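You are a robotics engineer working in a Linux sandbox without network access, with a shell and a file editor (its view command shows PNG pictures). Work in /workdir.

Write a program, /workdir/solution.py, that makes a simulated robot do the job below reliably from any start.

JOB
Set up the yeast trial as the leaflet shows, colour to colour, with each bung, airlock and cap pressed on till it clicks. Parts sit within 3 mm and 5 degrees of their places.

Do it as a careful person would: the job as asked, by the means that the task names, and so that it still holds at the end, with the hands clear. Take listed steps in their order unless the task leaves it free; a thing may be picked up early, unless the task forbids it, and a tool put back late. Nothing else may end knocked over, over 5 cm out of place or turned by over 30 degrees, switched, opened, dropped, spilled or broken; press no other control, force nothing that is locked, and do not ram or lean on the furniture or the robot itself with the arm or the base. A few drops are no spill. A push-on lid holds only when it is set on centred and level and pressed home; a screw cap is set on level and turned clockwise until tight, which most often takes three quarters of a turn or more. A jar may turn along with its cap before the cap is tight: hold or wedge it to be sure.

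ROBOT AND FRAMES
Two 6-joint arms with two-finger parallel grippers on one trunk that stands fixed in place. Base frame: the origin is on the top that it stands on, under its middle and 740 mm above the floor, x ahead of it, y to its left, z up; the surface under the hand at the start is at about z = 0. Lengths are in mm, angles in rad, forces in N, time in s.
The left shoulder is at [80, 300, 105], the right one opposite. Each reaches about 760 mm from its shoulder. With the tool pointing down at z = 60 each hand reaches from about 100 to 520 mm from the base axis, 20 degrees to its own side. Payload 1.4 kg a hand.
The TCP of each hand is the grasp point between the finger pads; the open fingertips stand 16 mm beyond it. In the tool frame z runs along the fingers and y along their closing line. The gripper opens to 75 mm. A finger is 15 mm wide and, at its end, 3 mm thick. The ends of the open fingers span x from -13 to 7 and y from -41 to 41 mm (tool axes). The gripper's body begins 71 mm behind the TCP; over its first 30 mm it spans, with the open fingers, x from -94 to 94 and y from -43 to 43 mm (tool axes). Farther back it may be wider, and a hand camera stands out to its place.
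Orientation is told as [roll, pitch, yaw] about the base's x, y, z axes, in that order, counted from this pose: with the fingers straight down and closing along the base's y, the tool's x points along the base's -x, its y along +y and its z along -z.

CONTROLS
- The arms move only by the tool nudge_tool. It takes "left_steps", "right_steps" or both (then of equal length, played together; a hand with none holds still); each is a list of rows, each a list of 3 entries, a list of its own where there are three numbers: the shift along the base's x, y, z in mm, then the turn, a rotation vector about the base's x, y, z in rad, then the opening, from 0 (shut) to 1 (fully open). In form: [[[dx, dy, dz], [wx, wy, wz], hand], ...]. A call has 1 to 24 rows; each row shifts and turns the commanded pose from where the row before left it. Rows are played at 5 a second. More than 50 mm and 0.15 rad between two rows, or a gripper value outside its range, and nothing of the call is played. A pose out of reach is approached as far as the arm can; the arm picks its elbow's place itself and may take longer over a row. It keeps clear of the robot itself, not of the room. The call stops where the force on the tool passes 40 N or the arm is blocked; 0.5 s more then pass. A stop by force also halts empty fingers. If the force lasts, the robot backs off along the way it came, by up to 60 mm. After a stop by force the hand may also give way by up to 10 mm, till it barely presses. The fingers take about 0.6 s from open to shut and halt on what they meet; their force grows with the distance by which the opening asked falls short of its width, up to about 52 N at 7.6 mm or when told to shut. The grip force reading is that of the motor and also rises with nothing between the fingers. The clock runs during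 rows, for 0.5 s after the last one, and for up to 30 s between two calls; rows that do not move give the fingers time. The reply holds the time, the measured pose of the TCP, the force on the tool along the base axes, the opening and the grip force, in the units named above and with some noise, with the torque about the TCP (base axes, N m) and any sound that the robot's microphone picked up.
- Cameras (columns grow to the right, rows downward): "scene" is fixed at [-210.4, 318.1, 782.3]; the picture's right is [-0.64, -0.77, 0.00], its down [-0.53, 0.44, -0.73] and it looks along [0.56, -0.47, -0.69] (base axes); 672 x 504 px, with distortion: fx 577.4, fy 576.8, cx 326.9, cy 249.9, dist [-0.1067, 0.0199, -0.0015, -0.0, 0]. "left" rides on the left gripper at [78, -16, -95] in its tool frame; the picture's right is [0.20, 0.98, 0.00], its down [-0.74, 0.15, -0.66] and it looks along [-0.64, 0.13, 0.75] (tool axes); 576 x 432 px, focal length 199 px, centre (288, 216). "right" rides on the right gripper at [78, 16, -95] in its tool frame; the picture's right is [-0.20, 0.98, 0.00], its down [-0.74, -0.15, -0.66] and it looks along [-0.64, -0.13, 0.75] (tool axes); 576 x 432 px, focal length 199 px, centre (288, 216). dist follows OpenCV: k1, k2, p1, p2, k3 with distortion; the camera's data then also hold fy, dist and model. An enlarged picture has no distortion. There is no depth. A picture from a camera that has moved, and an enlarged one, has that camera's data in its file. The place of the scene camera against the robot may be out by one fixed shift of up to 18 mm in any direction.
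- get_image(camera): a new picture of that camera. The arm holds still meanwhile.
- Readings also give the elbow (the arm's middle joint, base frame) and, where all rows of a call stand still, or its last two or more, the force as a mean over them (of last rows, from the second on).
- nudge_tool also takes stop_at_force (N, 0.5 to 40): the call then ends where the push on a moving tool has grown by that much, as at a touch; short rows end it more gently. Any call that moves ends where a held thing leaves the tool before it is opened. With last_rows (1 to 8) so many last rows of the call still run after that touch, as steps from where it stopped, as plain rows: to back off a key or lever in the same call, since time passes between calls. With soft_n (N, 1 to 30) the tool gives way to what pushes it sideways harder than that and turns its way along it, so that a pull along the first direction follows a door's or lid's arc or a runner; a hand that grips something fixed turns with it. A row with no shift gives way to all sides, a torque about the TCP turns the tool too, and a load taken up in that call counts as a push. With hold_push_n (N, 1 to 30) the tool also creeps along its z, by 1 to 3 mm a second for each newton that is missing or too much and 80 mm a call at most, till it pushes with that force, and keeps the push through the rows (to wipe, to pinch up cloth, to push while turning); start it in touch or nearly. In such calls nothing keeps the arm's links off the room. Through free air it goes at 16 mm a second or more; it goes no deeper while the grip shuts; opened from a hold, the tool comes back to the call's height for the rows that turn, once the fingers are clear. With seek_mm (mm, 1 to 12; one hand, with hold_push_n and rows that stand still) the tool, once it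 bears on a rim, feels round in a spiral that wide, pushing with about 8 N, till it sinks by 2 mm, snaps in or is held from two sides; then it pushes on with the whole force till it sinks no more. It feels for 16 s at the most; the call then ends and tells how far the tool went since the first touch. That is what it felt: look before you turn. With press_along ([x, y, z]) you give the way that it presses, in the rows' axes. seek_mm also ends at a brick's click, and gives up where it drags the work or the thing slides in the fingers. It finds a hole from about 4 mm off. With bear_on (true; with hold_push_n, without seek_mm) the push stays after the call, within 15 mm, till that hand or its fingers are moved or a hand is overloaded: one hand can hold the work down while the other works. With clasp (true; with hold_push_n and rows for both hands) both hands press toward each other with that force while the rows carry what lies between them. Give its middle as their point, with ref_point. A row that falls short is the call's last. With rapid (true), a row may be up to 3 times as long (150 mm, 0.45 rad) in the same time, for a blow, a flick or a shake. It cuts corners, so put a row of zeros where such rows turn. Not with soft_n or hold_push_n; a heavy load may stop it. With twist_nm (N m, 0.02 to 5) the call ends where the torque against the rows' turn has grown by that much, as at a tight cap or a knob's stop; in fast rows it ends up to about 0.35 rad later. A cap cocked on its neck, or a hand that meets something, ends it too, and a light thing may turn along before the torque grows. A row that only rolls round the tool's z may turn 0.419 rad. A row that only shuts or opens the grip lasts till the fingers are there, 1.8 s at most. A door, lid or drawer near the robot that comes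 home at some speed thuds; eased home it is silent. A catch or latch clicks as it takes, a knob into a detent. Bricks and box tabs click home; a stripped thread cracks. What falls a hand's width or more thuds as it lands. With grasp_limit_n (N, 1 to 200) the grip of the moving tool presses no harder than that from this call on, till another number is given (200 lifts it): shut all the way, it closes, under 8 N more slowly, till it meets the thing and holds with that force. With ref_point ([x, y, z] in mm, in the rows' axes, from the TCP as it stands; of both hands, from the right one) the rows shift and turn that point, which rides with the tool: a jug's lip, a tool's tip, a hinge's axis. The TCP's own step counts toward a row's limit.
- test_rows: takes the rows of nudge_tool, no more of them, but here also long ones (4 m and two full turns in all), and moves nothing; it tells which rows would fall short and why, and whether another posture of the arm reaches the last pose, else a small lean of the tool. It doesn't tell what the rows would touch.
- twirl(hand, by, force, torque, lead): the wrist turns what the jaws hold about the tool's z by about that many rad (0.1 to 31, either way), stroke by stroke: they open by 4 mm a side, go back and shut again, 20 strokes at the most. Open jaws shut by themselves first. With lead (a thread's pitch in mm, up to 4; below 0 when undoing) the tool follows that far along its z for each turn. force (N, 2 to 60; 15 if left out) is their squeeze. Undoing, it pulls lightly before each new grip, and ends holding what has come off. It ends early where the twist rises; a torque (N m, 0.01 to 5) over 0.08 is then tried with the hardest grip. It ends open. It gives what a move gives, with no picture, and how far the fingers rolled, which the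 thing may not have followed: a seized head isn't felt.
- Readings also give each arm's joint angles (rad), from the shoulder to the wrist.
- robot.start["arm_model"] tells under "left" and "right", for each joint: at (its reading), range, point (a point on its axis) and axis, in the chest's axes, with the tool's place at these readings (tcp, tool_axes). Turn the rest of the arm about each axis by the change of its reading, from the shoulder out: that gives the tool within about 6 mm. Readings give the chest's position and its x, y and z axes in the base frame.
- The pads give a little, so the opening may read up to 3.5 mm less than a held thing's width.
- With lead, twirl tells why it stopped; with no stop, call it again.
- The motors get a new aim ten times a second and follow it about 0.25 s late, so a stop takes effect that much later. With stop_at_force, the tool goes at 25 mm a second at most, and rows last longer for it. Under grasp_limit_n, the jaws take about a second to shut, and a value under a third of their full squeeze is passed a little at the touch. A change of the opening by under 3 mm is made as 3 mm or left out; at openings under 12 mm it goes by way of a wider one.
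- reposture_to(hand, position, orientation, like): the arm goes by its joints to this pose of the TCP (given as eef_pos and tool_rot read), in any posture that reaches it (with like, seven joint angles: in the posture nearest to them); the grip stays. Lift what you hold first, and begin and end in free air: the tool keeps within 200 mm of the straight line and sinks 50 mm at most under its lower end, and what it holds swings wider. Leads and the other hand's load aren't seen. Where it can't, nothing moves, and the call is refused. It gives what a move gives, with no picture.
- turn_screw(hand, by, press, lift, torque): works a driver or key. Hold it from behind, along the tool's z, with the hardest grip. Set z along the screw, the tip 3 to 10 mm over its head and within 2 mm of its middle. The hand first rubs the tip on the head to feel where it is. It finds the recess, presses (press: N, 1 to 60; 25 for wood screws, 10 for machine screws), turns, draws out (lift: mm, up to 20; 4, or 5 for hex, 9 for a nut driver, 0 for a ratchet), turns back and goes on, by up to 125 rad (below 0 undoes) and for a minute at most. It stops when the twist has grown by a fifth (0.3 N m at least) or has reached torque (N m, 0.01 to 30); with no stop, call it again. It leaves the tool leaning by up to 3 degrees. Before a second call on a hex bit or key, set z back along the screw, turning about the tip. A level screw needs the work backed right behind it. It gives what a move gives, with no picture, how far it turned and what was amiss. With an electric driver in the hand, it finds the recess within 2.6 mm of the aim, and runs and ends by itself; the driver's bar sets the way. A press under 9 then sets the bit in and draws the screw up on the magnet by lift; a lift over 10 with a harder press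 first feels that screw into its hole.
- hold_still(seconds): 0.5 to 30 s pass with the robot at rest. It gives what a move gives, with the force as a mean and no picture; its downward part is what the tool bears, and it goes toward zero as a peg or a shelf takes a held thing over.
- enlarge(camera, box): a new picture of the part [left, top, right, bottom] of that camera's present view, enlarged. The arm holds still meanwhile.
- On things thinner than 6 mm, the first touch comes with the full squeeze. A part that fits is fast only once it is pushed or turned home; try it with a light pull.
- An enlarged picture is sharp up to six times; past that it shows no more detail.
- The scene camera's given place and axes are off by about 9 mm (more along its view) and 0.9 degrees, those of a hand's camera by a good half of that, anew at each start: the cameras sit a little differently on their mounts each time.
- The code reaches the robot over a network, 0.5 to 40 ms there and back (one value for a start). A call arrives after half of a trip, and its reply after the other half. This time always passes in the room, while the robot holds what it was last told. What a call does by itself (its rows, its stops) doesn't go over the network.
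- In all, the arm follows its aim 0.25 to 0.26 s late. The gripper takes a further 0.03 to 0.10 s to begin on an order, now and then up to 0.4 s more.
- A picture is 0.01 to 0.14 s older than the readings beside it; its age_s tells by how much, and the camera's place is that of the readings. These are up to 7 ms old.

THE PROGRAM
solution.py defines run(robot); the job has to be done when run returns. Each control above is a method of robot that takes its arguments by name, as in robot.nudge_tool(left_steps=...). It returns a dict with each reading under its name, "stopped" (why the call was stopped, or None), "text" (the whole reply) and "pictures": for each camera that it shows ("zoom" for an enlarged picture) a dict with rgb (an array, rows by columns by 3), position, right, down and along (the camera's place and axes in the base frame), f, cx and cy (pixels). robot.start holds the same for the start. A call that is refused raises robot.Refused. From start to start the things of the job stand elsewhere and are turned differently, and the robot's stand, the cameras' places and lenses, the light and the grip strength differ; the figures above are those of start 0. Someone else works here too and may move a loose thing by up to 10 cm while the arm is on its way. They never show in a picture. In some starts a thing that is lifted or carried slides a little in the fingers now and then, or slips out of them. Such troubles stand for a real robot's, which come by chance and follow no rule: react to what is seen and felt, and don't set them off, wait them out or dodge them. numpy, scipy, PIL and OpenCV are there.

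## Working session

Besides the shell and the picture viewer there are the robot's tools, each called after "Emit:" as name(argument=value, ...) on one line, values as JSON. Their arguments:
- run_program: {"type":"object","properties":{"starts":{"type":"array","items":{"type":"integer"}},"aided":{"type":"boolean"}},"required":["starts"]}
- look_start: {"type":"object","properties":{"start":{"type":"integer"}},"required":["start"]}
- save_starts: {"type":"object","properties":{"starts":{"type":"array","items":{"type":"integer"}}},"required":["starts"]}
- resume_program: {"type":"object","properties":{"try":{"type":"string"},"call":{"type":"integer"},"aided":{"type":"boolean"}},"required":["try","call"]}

Start 0 reads:
time_s: 0.0
left_eef_pos: [399.5, 296.3, 130.1]
left_tool_rot: [-0.007, -0.007, 0.007]
left_ft_force: [-0.9, -0.3, 0.3]
left_moment: [-0.02, -0.01, -0.01]
left_grip_width: 75.0
left_gripper_force: 0.1
left_joint angles: [0.005, 0.433, 0.0, 1.276, 1.426, 1.564, 0.012]
left_elbow: [191.1, 299.1, 344.9]
right_eef_pos: [400.0, -296.7, 130.8]
right_tool_rot: [0.007, -0.007, -0.007]
right_ft_force: [0.0, 0.5, -0.3]
right_moment: [0.0, -0.01, 0.04]
right_grip_width: 75.0
right_gripper_force: 0.1
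right_joint angles: [0.003, 0.435, 0.0, 1.271, 1.429, 1.564, 0.012]
right_elbow: [190.9, -299.1, 345.0]
chest position: [-0.0, 0.1, 105.2]
chest axes: [[1.0, 0.0, 0.0], [0.0, 1.0, 0.0], [0.0, 0.0, 1.0]]
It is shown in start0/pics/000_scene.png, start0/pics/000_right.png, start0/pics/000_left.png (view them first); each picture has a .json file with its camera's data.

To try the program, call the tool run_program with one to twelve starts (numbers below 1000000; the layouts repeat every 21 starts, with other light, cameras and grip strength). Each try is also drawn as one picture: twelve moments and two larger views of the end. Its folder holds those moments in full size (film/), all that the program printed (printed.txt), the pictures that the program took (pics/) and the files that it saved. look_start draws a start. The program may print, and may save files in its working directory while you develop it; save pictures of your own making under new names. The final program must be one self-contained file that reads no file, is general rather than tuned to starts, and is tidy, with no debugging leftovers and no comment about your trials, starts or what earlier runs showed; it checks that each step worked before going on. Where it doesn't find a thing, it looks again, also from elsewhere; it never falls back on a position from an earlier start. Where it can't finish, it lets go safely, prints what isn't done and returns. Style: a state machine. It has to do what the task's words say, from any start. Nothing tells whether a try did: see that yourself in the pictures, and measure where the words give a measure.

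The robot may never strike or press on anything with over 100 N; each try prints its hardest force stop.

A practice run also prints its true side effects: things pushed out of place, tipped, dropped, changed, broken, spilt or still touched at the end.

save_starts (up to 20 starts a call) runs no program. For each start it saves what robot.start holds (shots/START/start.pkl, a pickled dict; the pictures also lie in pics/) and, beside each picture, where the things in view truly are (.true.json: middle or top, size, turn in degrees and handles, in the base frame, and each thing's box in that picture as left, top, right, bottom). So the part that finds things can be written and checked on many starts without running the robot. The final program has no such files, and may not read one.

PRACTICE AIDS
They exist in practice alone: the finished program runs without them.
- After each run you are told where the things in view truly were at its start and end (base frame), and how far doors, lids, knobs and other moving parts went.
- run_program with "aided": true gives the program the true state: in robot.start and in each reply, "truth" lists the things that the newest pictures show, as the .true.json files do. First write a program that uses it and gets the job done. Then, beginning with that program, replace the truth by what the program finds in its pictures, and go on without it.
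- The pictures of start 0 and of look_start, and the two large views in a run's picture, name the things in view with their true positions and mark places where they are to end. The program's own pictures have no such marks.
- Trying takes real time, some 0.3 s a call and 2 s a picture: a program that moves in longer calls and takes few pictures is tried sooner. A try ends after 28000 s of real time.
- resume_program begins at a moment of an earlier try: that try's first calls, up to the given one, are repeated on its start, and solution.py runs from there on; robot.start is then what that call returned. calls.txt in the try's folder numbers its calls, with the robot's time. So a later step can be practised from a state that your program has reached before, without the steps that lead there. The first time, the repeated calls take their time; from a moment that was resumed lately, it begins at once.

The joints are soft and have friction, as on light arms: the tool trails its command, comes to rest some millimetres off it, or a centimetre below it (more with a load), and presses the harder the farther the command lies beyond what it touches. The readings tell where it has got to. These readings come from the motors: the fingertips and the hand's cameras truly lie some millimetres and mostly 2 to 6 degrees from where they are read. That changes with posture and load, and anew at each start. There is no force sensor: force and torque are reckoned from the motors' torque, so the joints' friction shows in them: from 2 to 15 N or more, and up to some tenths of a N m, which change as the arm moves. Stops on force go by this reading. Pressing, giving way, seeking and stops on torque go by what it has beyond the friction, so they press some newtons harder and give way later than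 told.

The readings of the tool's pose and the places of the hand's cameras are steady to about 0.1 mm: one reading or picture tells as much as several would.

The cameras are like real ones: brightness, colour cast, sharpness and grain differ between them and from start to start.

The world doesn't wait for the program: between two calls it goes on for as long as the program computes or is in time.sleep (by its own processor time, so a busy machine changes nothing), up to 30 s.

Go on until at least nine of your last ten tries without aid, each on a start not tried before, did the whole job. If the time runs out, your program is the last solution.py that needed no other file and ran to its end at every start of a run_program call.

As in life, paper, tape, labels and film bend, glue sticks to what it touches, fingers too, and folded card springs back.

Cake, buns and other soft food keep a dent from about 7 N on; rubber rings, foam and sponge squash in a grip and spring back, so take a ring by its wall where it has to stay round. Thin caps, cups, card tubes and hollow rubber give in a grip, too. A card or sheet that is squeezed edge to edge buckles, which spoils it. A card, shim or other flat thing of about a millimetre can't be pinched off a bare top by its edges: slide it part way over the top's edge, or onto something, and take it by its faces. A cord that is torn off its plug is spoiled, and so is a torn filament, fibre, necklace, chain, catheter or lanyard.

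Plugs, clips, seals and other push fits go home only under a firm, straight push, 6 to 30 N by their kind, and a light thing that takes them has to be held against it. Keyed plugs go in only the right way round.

```bash
cd /workdir; ls -laR . | head -50; cat start0/pics/*.json; nproc; python3 -V; pip list 2>/dev/null
```

```text
.:
total 16
drwxr-xr-x  4 agent agent 4096 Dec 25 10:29 .
drwxr-xr-x 22 root  root  4096 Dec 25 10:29 ..
drwxr-xr-x  2 agent agent 4096 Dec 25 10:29 pics
drwxr-xr-x  3 agent agent 4096 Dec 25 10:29 start0

./pics:
total 8
drwxr-xr-x 2 agent agent 4096 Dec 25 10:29 .
drwxr-xr-x 4 agent agent 4096 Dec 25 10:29 ..

./start0:
total 12
drwxr-xr-x 3 agent agent 4096 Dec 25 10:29 .
drwxr-xr-x 4 agent agent 4096 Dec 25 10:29 ..
drwxr-xr-x 2 agent agent 4096 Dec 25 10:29 pics

./start0/pics:
total 1124
drwxr-xr-x 2 agent agent   4096 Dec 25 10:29 .
drwxr-xr-x 3 agent agent   4096 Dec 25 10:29 ..
-rw-r--r-- 1 agent agent    194 Jan  1  1970 000_left.json
-rw-r--r-- 1 agent agent 311213 Jan  1  1970 000_left.png
-rw-r--r-- 1 agent agent    197 Jan  1  1970 000_right.json
-rw-r--r-- 1 agent agent 370492 Jan  1  1970 000_right.png
-rw-r--r-- 1 agent agent    273 Jan  1  1970 000_scene.json
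-rw-r--r-- 1 agent agent 443468 Jan  1  1970 000_scene.png
{"position": [321.5, 280.8, 224.5], "right": [-0.2085, 0.978, -0.0094], "down": [0.7321, 0.1624, 0.6616], "along": [0.6486, 0.131, -0.7498], "f": 199.1, "cx": 288.0, "cy": 216.0, "age_s": 0.031}{"position": [321.7, -280.8, 226.4], "right": [0.2115, 0.9774, 0.0082], "down": [0.7318, -0.1639, 0.6615], "along": [0.6479, -0.1339, -0.7499], "f": 199.1, "cx": 288.0, "cy": 216.0, "age_s": 0.049}{"position": [-210.4, 318.1, 782.3], "right": [-0.6425, -0.7663, 0.0], "down": [-0.5269, 0.4418, -0.7261], "along": [0.5564, -0.4665, -0.6876], "f": 577.4, "cx": 326.9, "cy": 249.9, "fy": 576.8, "dist": [-0.1067, 0.0199, -0.0015, -0.0, 0], "model": "radial", "age_s": 0.08}2
Python 3.13.15
```

View /workdir/start0/pics/000_scene.png

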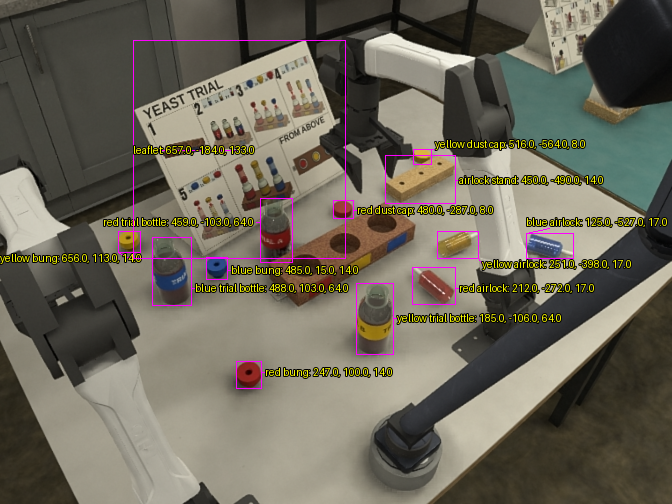

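View /workdir/start0/pics/000_right.png

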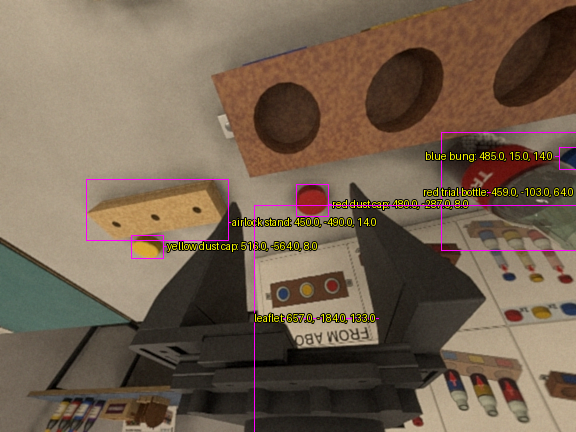

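View /workdir/start0/pics/000_left.png

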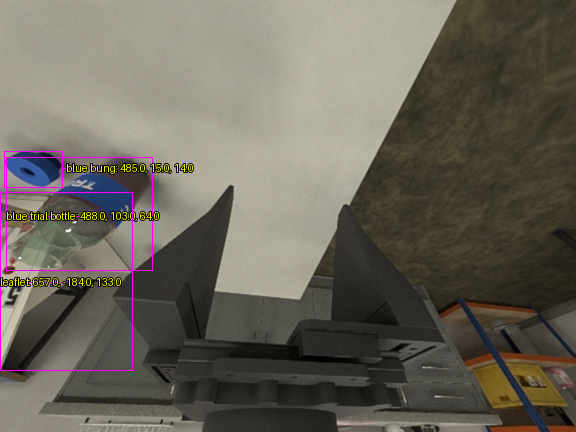

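Emit:
save_starts(starts=[0,1,2,3,4,5,6,7,8,9,10,11,12,13,14,15,16,17,18,19])

```text
shots/0: start.pkl, pics/000_scene.true.json, pics/000_right.true.json, pics/000_left.true.json
shots/1: start.pkl, pics/000_scene.true.json, pics/000_right.true.json, pics/000_left.true.json
shots/2: start.pkl, pics/000_scene.true.json, pics/000_right.true.json, pics/000_left.true.json
shots/3: start.pkl, pics/000_scene.true.json, pics/000_right.true.json, pics/000_left.true.json
shots/4: start.pkl, pics/000_scene.true.json, pics/000_right.true.json, pics/000_left.true.json
shots/5: start.pkl, pics/000_scene.true.json, pics/000_right.true.json, pics/000_left.true.json
shots/6: start.pkl, pics/000_scene.true.json, pics/000_right.true.json, pics/000_left.true.json
shots/7: start.pkl, pics/000_scene.true.json, pics/000_right.true.json, pics/000_left.true.json
shots/8: start.pkl, pics/000_scene.true.json, pics/000_right.true.json, pics/000_left.true.json
shots/9: start.pkl, pics/000_scene.true.json, pics/000_right.true.json, pics/000_left.true.json
shots/10: start.pkl, pics/000_scene.true.json, pics/000_right.true.json, pics/000_left.true.json
shots/11: start.pkl, pics/000_scene.true.json, pics/000_right.true.json, pics/000_left.true.json
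shots/12: start.pkl, pics/000_scene.true.json, pics/000_right.true.json, pics/000_left.true.json
shots/13: start.pkl, pics/000_scene.true.json, pics/000_right.true.json, pics/000_left.true.json
shots/14: start.pkl, pics/000_scene.true.json, pics/000_right.true.json, pics/000_left.true.json
shots/15: start.pkl, pics/000_scene.true.json, pics/000_right.true.json, pics/000_left.true.json
shots/16: start.pkl, pics/000_scene.true.json, pics/000_right.true.json, pics/000_left.true.json
shots/17: start.pkl, pics/000_scene.true.json, pics/000_right.true.json, pics/000_left.true.json
shots/18: start.pkl, pics/000_scene.true.json, pics/000_right.true.json, pics/000_left.true.json
shots/19: start.pkl, pics/000_scene.true.json, pics/000_right.true.json, pics/000_left.true.json
```

```bash
cd /workdir; cat > solution.py <<'E'
import pickle
from PIL import Image
def run(robot):
    print(robot.start.keys())
    print(robot.start.get('text'))
    print(robot.start.get('arm_model'))
    print(robot.start.get('truth'))
    r=robot.enlarge(camera='scene',box=[125,30,365,260])
    print(r.keys(), {k:v for k,v in r['pictures']['zoom'].items() if k!='rgb'}, r['pictures']['zoom']['rgb'].shape)
    r=robot.enlarge(camera='scene',box=[130,80,250,180])
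    r=robot.enlarge(camera='scene',box=[230,40,350,140])
    r=robot.enlarge(camera='scene',box=[160,150,290,260])
    r=robot.enlarge(camera='scene',box=[230,110,350,220])
    r=robot.enlarge(camera='scene',box=[260,180,430,310])
    r=robot.enlarge(camera='scene',box=[400,220,500,310])
    r=robot.enlarge(camera='scene',box=[330,270,430,360])
    r=robot.enlarge(camera='scene',box=[210,340,290,400])
    r=robot.enlarge(camera='scene',box=[370,135,470,215])
    r=robot.enlarge(camera='right',box=[260,160,360,235])
    print(r['text'])
E
```

```text
(no output)
```

Emit:
run_program(starts=[0], aided=true)

```text
start 0: the program ran to its end; ended at 0 s after 11 calls; force stops 0; side effects: none; picture: runs/002_start0/film.png
truly, at the start (base frame, mm): red trial bottle middle [459.0, -103.0, 64.0], turned -155.0 degrees; yellow trial bottle middle [185.0, -106.0, 64.0], turned 137.0 degrees; blue trial bottle middle [488.0, 103.0, 64.0], turned 128.0 degrees; red bung middle [247.0, 100.0, 14.0], turned 168.0 degrees; red airlock middle [212.0, -272.0, 17.0], turned -2.0 degrees; red dust cap middle [480.0, -287.0, 8.0], turned -167.0 degrees; yellow bung middle [656.0, 113.0, 14.0], turned -74.0 degrees; yellow airlock middle [251.0, -398.0, 17.0], turned -98.0 degrees; yellow dust cap middle [516.0, -564.0, 8.0], turned 90.0 degrees; blue bung middle [485.0, 15.0, 14.0], turned -36.0 degrees; blue airlock middle [125.0, -527.0, 17.0], turned -154.0 degrees; airlock stand middle [450.0, -490.0, 14.0], turned -90.0 degrees; leaflet middle [657.0, -184.0, 133.0], turned -84.0 degrees
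truly, at the end (base frame, mm): red trial bottle middle [459.0, -103.0, 64.0], turned -155.0 degrees; yellow trial bottle middle [185.0, -106.0, 64.0], turned 137.0 degrees; blue trial bottle middle [488.0, 103.0, 64.0], turned 128.0 degrees; red bung middle [247.0, 100.0, 14.0], turned 168.0 degrees; red airlock middle [212.0, -272.0, 17.0], turned -2.0 degrees; red dust cap middle [480.0, -287.0, 8.0], turned -167.0 degrees; yellow bung middle [656.0, 113.0, 14.0], turned -74.0 degrees; yellow airlock middle [251.0, -398.0, 17.0], turned -98.0 degrees; yellow dust cap middle [516.0, -564.0, 8.0], turned 90.0 degrees; blue bung middle [485.0, 15.0, 14.0], turned -36.0 degrees; blue airlock middle [125.0, -527.0, 17.0], turned -154.0 degrees; airlock stand middle [450.0, -490.0, 14.0], turned -90.0 degrees; leaflet middle [657.0, -184.0, 133.0], turned -84.0 degrees
0043, 1.0, 0.0], [-0.0043, 1.0, 0.0], [-1.0, -0.0043, -0.0078], [0.0078, 0.0077, -0.9999]], 'slides': [False, False, False, False, False, False, False], 'tcp': [399.7, -296.8, 25.8], 'tool_axes': [[-0.9999, 0.0076, -0.0077], [0.0076, 0.9999, 0.0078], [0.0078, 0.0077, -0.9999]]}}
[{'name': 'red trial bottle', 'centre': [459.0, -103.0, 64.0], 'size': [56.0, 56.0, 128.0], 'yaw': -155.0, 'tilt': 0, 'foot_top_z': [0.0, 128.0]}, {'name': 'yellow trial bottle', 'centre': [185.0, -106.0, 64.0], 'size': [56.0, 56.0, 128.0], 'yaw': 137.0, 'tilt': 0, 'foot_top_z': [0.0, 128.0]}, {'name': 'blue trial bottle', 'centre': [488.0, 103.0, 64.0], 'size': [56.0, 56.0, 128.0], 'yaw': 128.0, 'tilt': 0, 'foot_top_z': [0.0, 128.0]}, {'name': 'red bung', 'centre': [247.0, 100.0, 14.0], 'size': [38.0, 38.0, 28.0], 'yaw': 168.0, 'tilt': 0, 'foot_top_z': [0.0, 28.0]}, {'name': 'red airlock', 'centre': [212.0, -272.0, 17.0], 'size':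 [34.0, 34.0, 88.0], 'yaw': -2.0, 'tilt': 90, 'foot_top_z': [0.0, 34.0]}, {'name': 'red dust cap', 'centre': [480.0, -287.0, 8.0], 'size': [41.0, 41.0, 16.0], 'yaw': -167.0, 'tilt': 0, 'foot_top_z': [0.0, 16.0]}, {'name': 'yellow bung', 'centre': [656.0, 113.0, 14.0], 'size': [38.0, 38.0, 28.0], 'yaw': -74.0, 'tilt': 0, 'foot_top_z': [0.0, 28.0]}, {'name': 'yellow airlock', 'centre': [251.0, -398.0, 17.0], 'size': [34.0, 34.0, 88.0], 'yaw': -98.0, 'tilt': 90, 'foot_top_z': [0.0, 34.0]}, {'name': 'yellow dust cap', 'centre': [516.0, -564.0, 8.0], 'size': [41.0, 41.0, 16.0], 'yaw': 90.0, 'tilt': 0, 'foot_top_z': [0.0, 16.0]}, {'name': 'blue bung', 'centre': [485.0, 15.0, 14.0], 'size': [38.0, 38.0, 28.0], 'yaw': -36.0, 'tilt': 0, 'foot_top_z': [0.0, 28.0]}, {'name': 'blue airlock', 'centre': [125.0, -527.0, 17.0], 'size': [34.0, 34.0, 88.0], 'yaw': -154.0, 'tilt': 90, 'foot_top_z': [0.0, 34.0]}, {'name': 'airlock stand', 'centre': [450.0, -490.0, 14.0], 'size': [170.0, 50.0, 28.0], 'yaw': -90.0, 'tilt': 0, 'foot_top_z': [0.0, 28.0]}, {'name': 'leaflet', 'centre': [657.0, -184.0, 133.0], 'size': [420.0, 193.0, 265.0], 'yaw': -84.0, 'tilt': 0, 'foot_top_z': [0.0, 265.0]}]
dict_keys(['stopped', 'text', '2.14 times; it has an f, cx and cy of its own', 'truth', 'pictures']) {'position': array([-210.4,  318.1,  782.3]), 'right': array([-0.6425, -0.7663,  0.    ]), 'down': array([-0.5269,  0.4418, -0.7261]), 'along': array([ 0.5564, -0.4665, -0.6876]), 'f': 1235.0, 'cx': 516.5, 'cy': 483.3, 'age_s': 0.11} (506, 672, 3)
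5.76 times; it has an f, cx and cy of its own
```

```bash
cd /workdir; ls -R runs | head -80; cat runs/002_start0/printed.txt | cut -c1-3000; cat runs/002_start0/calls.txt; ls -R shots/0; cat shots/0/pics/000_scene.true.json
```

```text
runs:
002_start0

runs/002_start0:
calls.txt
film
film.png
pics
printed.txt
solution.py

runs/002_start0/film:
00_0s.png
01_0s.png
02_0s.png
03_0s.png
04_0s.png
05_0s.png
06_0s.png
07_0s.png
08_0s.png
09_0s.png
10_0s.png
11_0s.png

runs/002_start0/pics:
000_left.json
000_left.png
000_right.json
000_right.png
000_scene.json
000_scene.png
001_zoom.json
001_zoom.png
002_zoom.json
002_zoom.png
003_zoom.json
003_zoom.png
004_zoom.json
004_zoom.png
005_zoom.json
005_zoom.png
006_zoom.json
006_zoom.png
007_zoom.json
007_zoom.png
008_zoom.json
008_zoom.png
009_zoom.json
009_zoom.png
010_zoom.json
010_zoom.png
011_zoom.json
011_zoom.png
dict_keys(['stopped', 'text', 'time_s', 'left_eef_pos', 'left_tool_rot', 'left_ft_force', 'left_moment', 'left_grip_width', 'left_gripper_force', 'left_joint angles', 'left_elbow', 'right_eef_pos', 'right_tool_rot', 'right_ft_force', 'right_moment', 'right_grip_width', 'right_gripper_force', 'right_joint angles', 'right_elbow', 'chest position', 'chest axes', 'truth', 'pictures', 'arm_model'])
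time_s: 0.0
left_eef_pos: [399.5, 296.3, 130.1]
left_tool_rot: [-0.007, -0.007, 0.007]
left_ft_force: [-0.9, -0.3, 0.3]
left_moment: [-0.02, -0.01, -0.01]
left_grip_width: 75.0
left_gripper_force: 0.1
left_joint angles: [0.005, 0.433, 0.0, 1.276, 1.426, 1.564, 0.012]
left_elbow: [191.1, 299.1, 344.9]
right_eef_pos: [400.0, -296.7, 130.8]
right_tool_rot: [0.007, -0.007, -0.007]
right_ft_force: [0.0, 0.5, -0.3]
right_moment: [0.0, -0.01, 0.04]
right_grip_width: 75.0
right_gripper_force: 0.1
right_joint angles: [0.003, 0.435, 0.0, 1.271, 1.429, 1.564, 0.012]
right_elbow: [190.9, -299.1, 345.0]
chest position: [-0.0, 0.1, 105.2]
chest axes: [[1.0, 0.0, 0.0], [0.0, 1.0, 0.0], [0.0, 0.0, 1.0]]
{'left': {'at': [0.00524, 0.43267, 0.0, 1.27496, 1.42593, 1.56399, 0.01152], 'range': [[-2.58309, 3.01942], [-1.53589, 2.05949], [0.0, 0.0], [0.03491, 3.05433], [-1.53589, 1.53589], [0.03491, 3.10669], [-2.05949, 2.05949]], 'point': [[60.0, 300.0, -40.9], [80.0, 299.9, 0.0], [80.0, 299.9, 0.0], [190.7, 299.3, 239.7], [441.6, 298.0, 265.7], [481.7, 297.8, 192.0], [442.4, 297.8, 156.4]], 'axis': [[0.0, 0.0, -1.0], [0.0052, 1.0, 0.0], [0.0, 0.0, 0.0], [0.0052, 1.0, 0.0], [0.0052, 1.0, 0.0], [1.0, -0.0052, 0.0079], [-0.0078, 0.0068, 0.9999]], 'slides': [False, False, False, False, False, False, False], 'tcp': [399.5, 296.6, 25.1], 'tool_axes': [[-1.0, -0.0064, -0.0078], [-0.0064, 1.0, -0.0068], [0.0078, -0.0068, -0.9999]]}, 'right': {'at': [0.00419, 0.43406, 0.0, 1.27043, 1.42942, 1.56312, 0.01187], 'range': [[-2.58309, 3.01942], [-1.53589, 2.05949], [0.0, 0.0], [0.03491, 3.05433], [-1.53589, 1.53589], [0.03491, 3.10669], [-2.05949, 2.05949]], 'point': [[60.0, -300.0, -40.9], [80.0, -299.9, 0.0], [80.0, -299.9, 0.0], [191.0, -299.4, 239.6], [441.8, -298.4, 266.4], [481.9, -298.2, 192.7], [442.7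, -298.1, 157.1]], 'axis': [[0.0, 0.0, 1.0], [-0.0043, 1.0, 0.0], [0.0, 0.0, 0.0], [-0.0043, 1.0, 0.0], [-0.0043, 1.0, 0.0], [-1.0, -0.0043, -0.0078], [0.0078, 0.0077, -0.9999]], 'slides': [False, False, False, False, False, False, False], 'tcp': [399.7, -296.8, 25.8], 'tool_axes': [[-0.9999, 0.0076, -0.0077], [0.0076, 0.9999, 0.0078], [0.0078, 0.0077, -0.9999]]}}
[{'name': 'red trial bottle', 'centre': [459.0, -103.0, 64.0], 'size': [56.0, 56.0, 128.0], 'yaw': -155.0, 'tilt': 0, 'foot_top_z': [0.0, 128.0]}, {'name': 'yellow trial bottle', 'centre': [185.0, -106.0, 64.0], 'size': [56.0, 56.0, 128.0], 'yaw': 137.0, 'tilt': 0, 'foot_top_z': [0.0, 128.0]}, {'name': 'blue trial bottle', 'centre': [488.0, 103.0, 64.0], 'size': [56.0, 56.0, 128.0], 'yaw': 128.0, 'tilt': 0, 'foot_top_z': [0.0, 128.0]}, {'name': 'red bung', 'centre': [247.0, 100.0, 14.0], 'size': [38.0, 38.0, 28.0], 'yaw': 168.0, 'tilt': 0, 'foot_top_z': [0.0, 28.0]}, {'name': 'red airlock', 'centre': [212.0, -272.0, 17.0], 'size': [34.0, 34.0, 88.0], 'yaw': -2.0, 'tilt': 90, 'foot_top_z': [0.0, 34.0]}, {'name': 'red dust cap', 'centre': [480.0, -287.0, 8.0], 'size': [41.0, 41.0, 16.0], 'yaw': -167.0, 'tilt': 0, 'foot_top_z': [0.0, 16.0]}, {'name': 'yellow bung', 'centre': [656.0, 113.0, 14.0], 'size': [38.0, 38.0, 28.0], 'yaw': -74.0, 'tilt': 0, 'foot_top_z': [0.0, 28.0]}, {'name': 'yellow airlock', 'centre': [251.0, -398.0, 17.0], 'size': [34.0, 34.0, 88.0], 'yaw': -98.0, 'tilt': 90, 'foot_top_z': [0.0, 34.0]}, {'name': 'yellow dust cap', 'centre': [516.0, -564.0, 8.0], 'size': [41.0, 41.0, 16.0], 'yaw': 90.0, 'tilt': 0, 'foot_top_z': [0.0, 16.0]}, {'name': 'blue bung', 'centre': [485.0, 15.0, 14.0], 'size': [38.0, 38.0, 28.0], 'yaw': -36.0, 'tilt': 0, 'foot_top_z': [0.0, 28.0]}, {'name': 'blue airlock', 'centre':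 [125.0, -527.0, 17.0], 'size': [34.0, 34.0, 88.0], 'yaw': -154.0, 'tilt': 90, 'foot_top_z': [0.0, 34.0]}, {'name': 'airlock stand', 'centre': [450.0, -490.0, 14.0], 'size': [170.0, 50.0, 28.0], 'yaw': -90.0, 'tilt': 0, 'foot_top_z': [0.0, 28.0]}, {'name': 'leaflet', 'centre': [657.0, -184.0, 133.0], 'size': [420.0, 193.0, 265.0], 'yaw': -84.0, 'tilt': 0, 'foot_top_z': [0.0, 265.0]}]
dict_keys(['stopped', 'text', '2.14 times; it has an f, cx and cy of its own', 'truth', 'pictures']) {'position': array([-210.4,  318.1,  782.3]), 'right': array([-0.6425, -0.7663,  0.    ]), 'down': array([-0.5269,  0.4418, -0.7261]), 'along': array([ 0.5564, -0.4665, -0.6876]), 'f': 1235.0, 'cx': 516.5, 'cy': 483.3, 'age_s': 0.11} (506, 672, 3)
5.76 times; it has an f, cx and cy of its own
1 0.0 s enlarge
2 0.0 s enlarge
3 0.1 s enlarge
4 0.1 s enlarge
5 0.1 s enlarge
6 0.1 s enlarge
7 0.1 s enlarge
8 0.1 s enlarge
9 0.1 s enlarge
10 0.1 s enlarge
11 0.2 s enlarge
shots/0:
pics
start.pkl

shots/0/pics:
000_left.json
000_left.png
000_left.true.json
000_right.json
000_right.png
000_right.true.json
000_scene.json
000_scene.png
000_scene.true.json
{"time_s": 0.0, "things": [{"name": "red trial bottle", "centre": [459.0, -103.0, 64.0], "size": [56.0, 56.0, 128.0], "yaw": -155.0, "tilt": 0, "foot_top_z": [0.0, 128.0], "box": [260, 198, 292, 262]}, {"name": "yellow trial bottle", "centre": [185.0, -106.0, 64.0], "size": [56.0, 56.0, 128.0], "yaw": 137.0, "tilt": 0, "foot_top_z": [0.0, 128.0], "box": [356, 283, 393, 354]}, {"name": "blue trial bottle", "centre": [488.0, 103.0, 64.0], "size": [56.0, 56.0, 128.0], "yaw": 128.0, "tilt": 0, "foot_top_z": [0.0, 128.0], "box": [152, 237, 191, 305]}, {"name": "red bung", "centre": [247.0, 100.0, 14.0], "size": [38.0, 38.0, 28.0], "yaw": 168.0, "tilt": 0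, "foot_top_z": [0.0, 28.0], "box": [236, 361, 261, 388]}, {"name": "red airlock", "centre": [212.0, -272.0, 17.0], "size": [34.0, 34.0, 88.0], "yaw": -2.0, "tilt": 90, "foot_top_z": [0.0, 34.0], "box": [412, 267, 455, 304]}, {"name": "red dust cap", "centre": [480.0, -287.0, 8.0], "size": [41.0, 41.0, 16.0], "yaw": -167.0, "tilt": 0, "foot_top_z": [0.0, 16.0], "box": [333, 200, 353, 218]}, {"name": "yellow bung", "centre": [656.0, 113.0, 14.0], "size": [38.0, 38.0, 28.0], "yaw": -74.0, "tilt": 0, "foot_top_z": [0.0, 28.0], "box": [118, 231, 140, 252]}, {"name": "yellow airlock", "centre": [251.0, -398.0, 17.0], "size": [34.0, 34.0, 88.0], "yaw": -98.0, "tilt": 90, "foot_top_z": [0.0, 34.0], "box": [437, 231, 478, 258]}, {"name": "yellow dust cap", "centre": [516.0, -564.0, 8.0], "size": [41.0, 41.0, 16.0], "yaw": 90.0, "tilt": 0, "foot_top_z": [0.0, 16.0], "box": [413, 149, 431, 164]}, {"name": "blue bung", "centre": [485.0, 15.0, 14.0], "size": [38.0, 38.0, 28.0], "yaw": -36.0, "tilt": 0, "foot_top_z": [0.0, 28.0], "box": [206, 257, 227, 279]}, {"name": "blue airlock", "centre": [125.0, -527.0, 17.0], "size": [34.0, 34.0, 88.0], "yaw": -154.0, "tilt": 90, "foot_top_z": [0.0, 34.0], "box": [526, 233, 573, 258]}, {"name": "airlock stand", "centre": [450.0, -490.0, 14.0], "size": [170.0, 50.0, 28.0], "yaw": -90.0, "tilt": 0, "foot_top_z": [0.0, 28.0], "box": [385, 155, 455, 203]}, {"name": "leaflet", "centre": [657.0, -184.0, 133.0], "size": [420.0, 193.0, 265.0], "yaw": -84.0, "tilt": 0, "foot_top_z": [0.0, 265.0], "box": [133, 40, 345, 258]}]}
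```

View /workdir/runs/002_start0/pics/001_zoom.png

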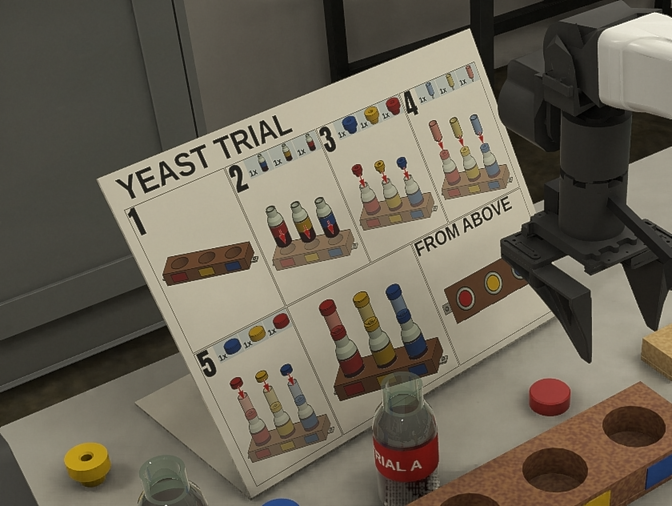

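```bash
cd /workdir; mkdir -p tmp; cat > mont.py <<'E'
import sys
from PIL import Image
def mont(files,out,cols,w=None):
    ims=[Image.open(f).convert('RGB') for f in files]
    if w: ims=[i.resize((w,int(i.height*w/i.width)),Image.LANCZOS) for i in ims]
    W=max(i.width for i in ims);H=max(i.height for i in ims)
    rows=(len(ims)+cols-1)//cols
    M=Image.new('RGB',(W*cols,H*rows))
    for k,i in enumerate(ims): M.paste(i,((k%cols)*W,(k//cols)*H))
    M.save(out)
if __name__=='__main__':
    mont(sys.argv[4:],sys.argv[1],int(sys.argv[2]),int(sys.argv[3]))
E
P=runs/002_start0/pics; python3 mont.py tmp/a.png 2 0 $P/00[2345]_zoom.png;  python3 mont.py tmp/b.png 3 560 $P/00[6789]_zoom.png $P/01[01]_zoom.png
```

```text
(no output)
```

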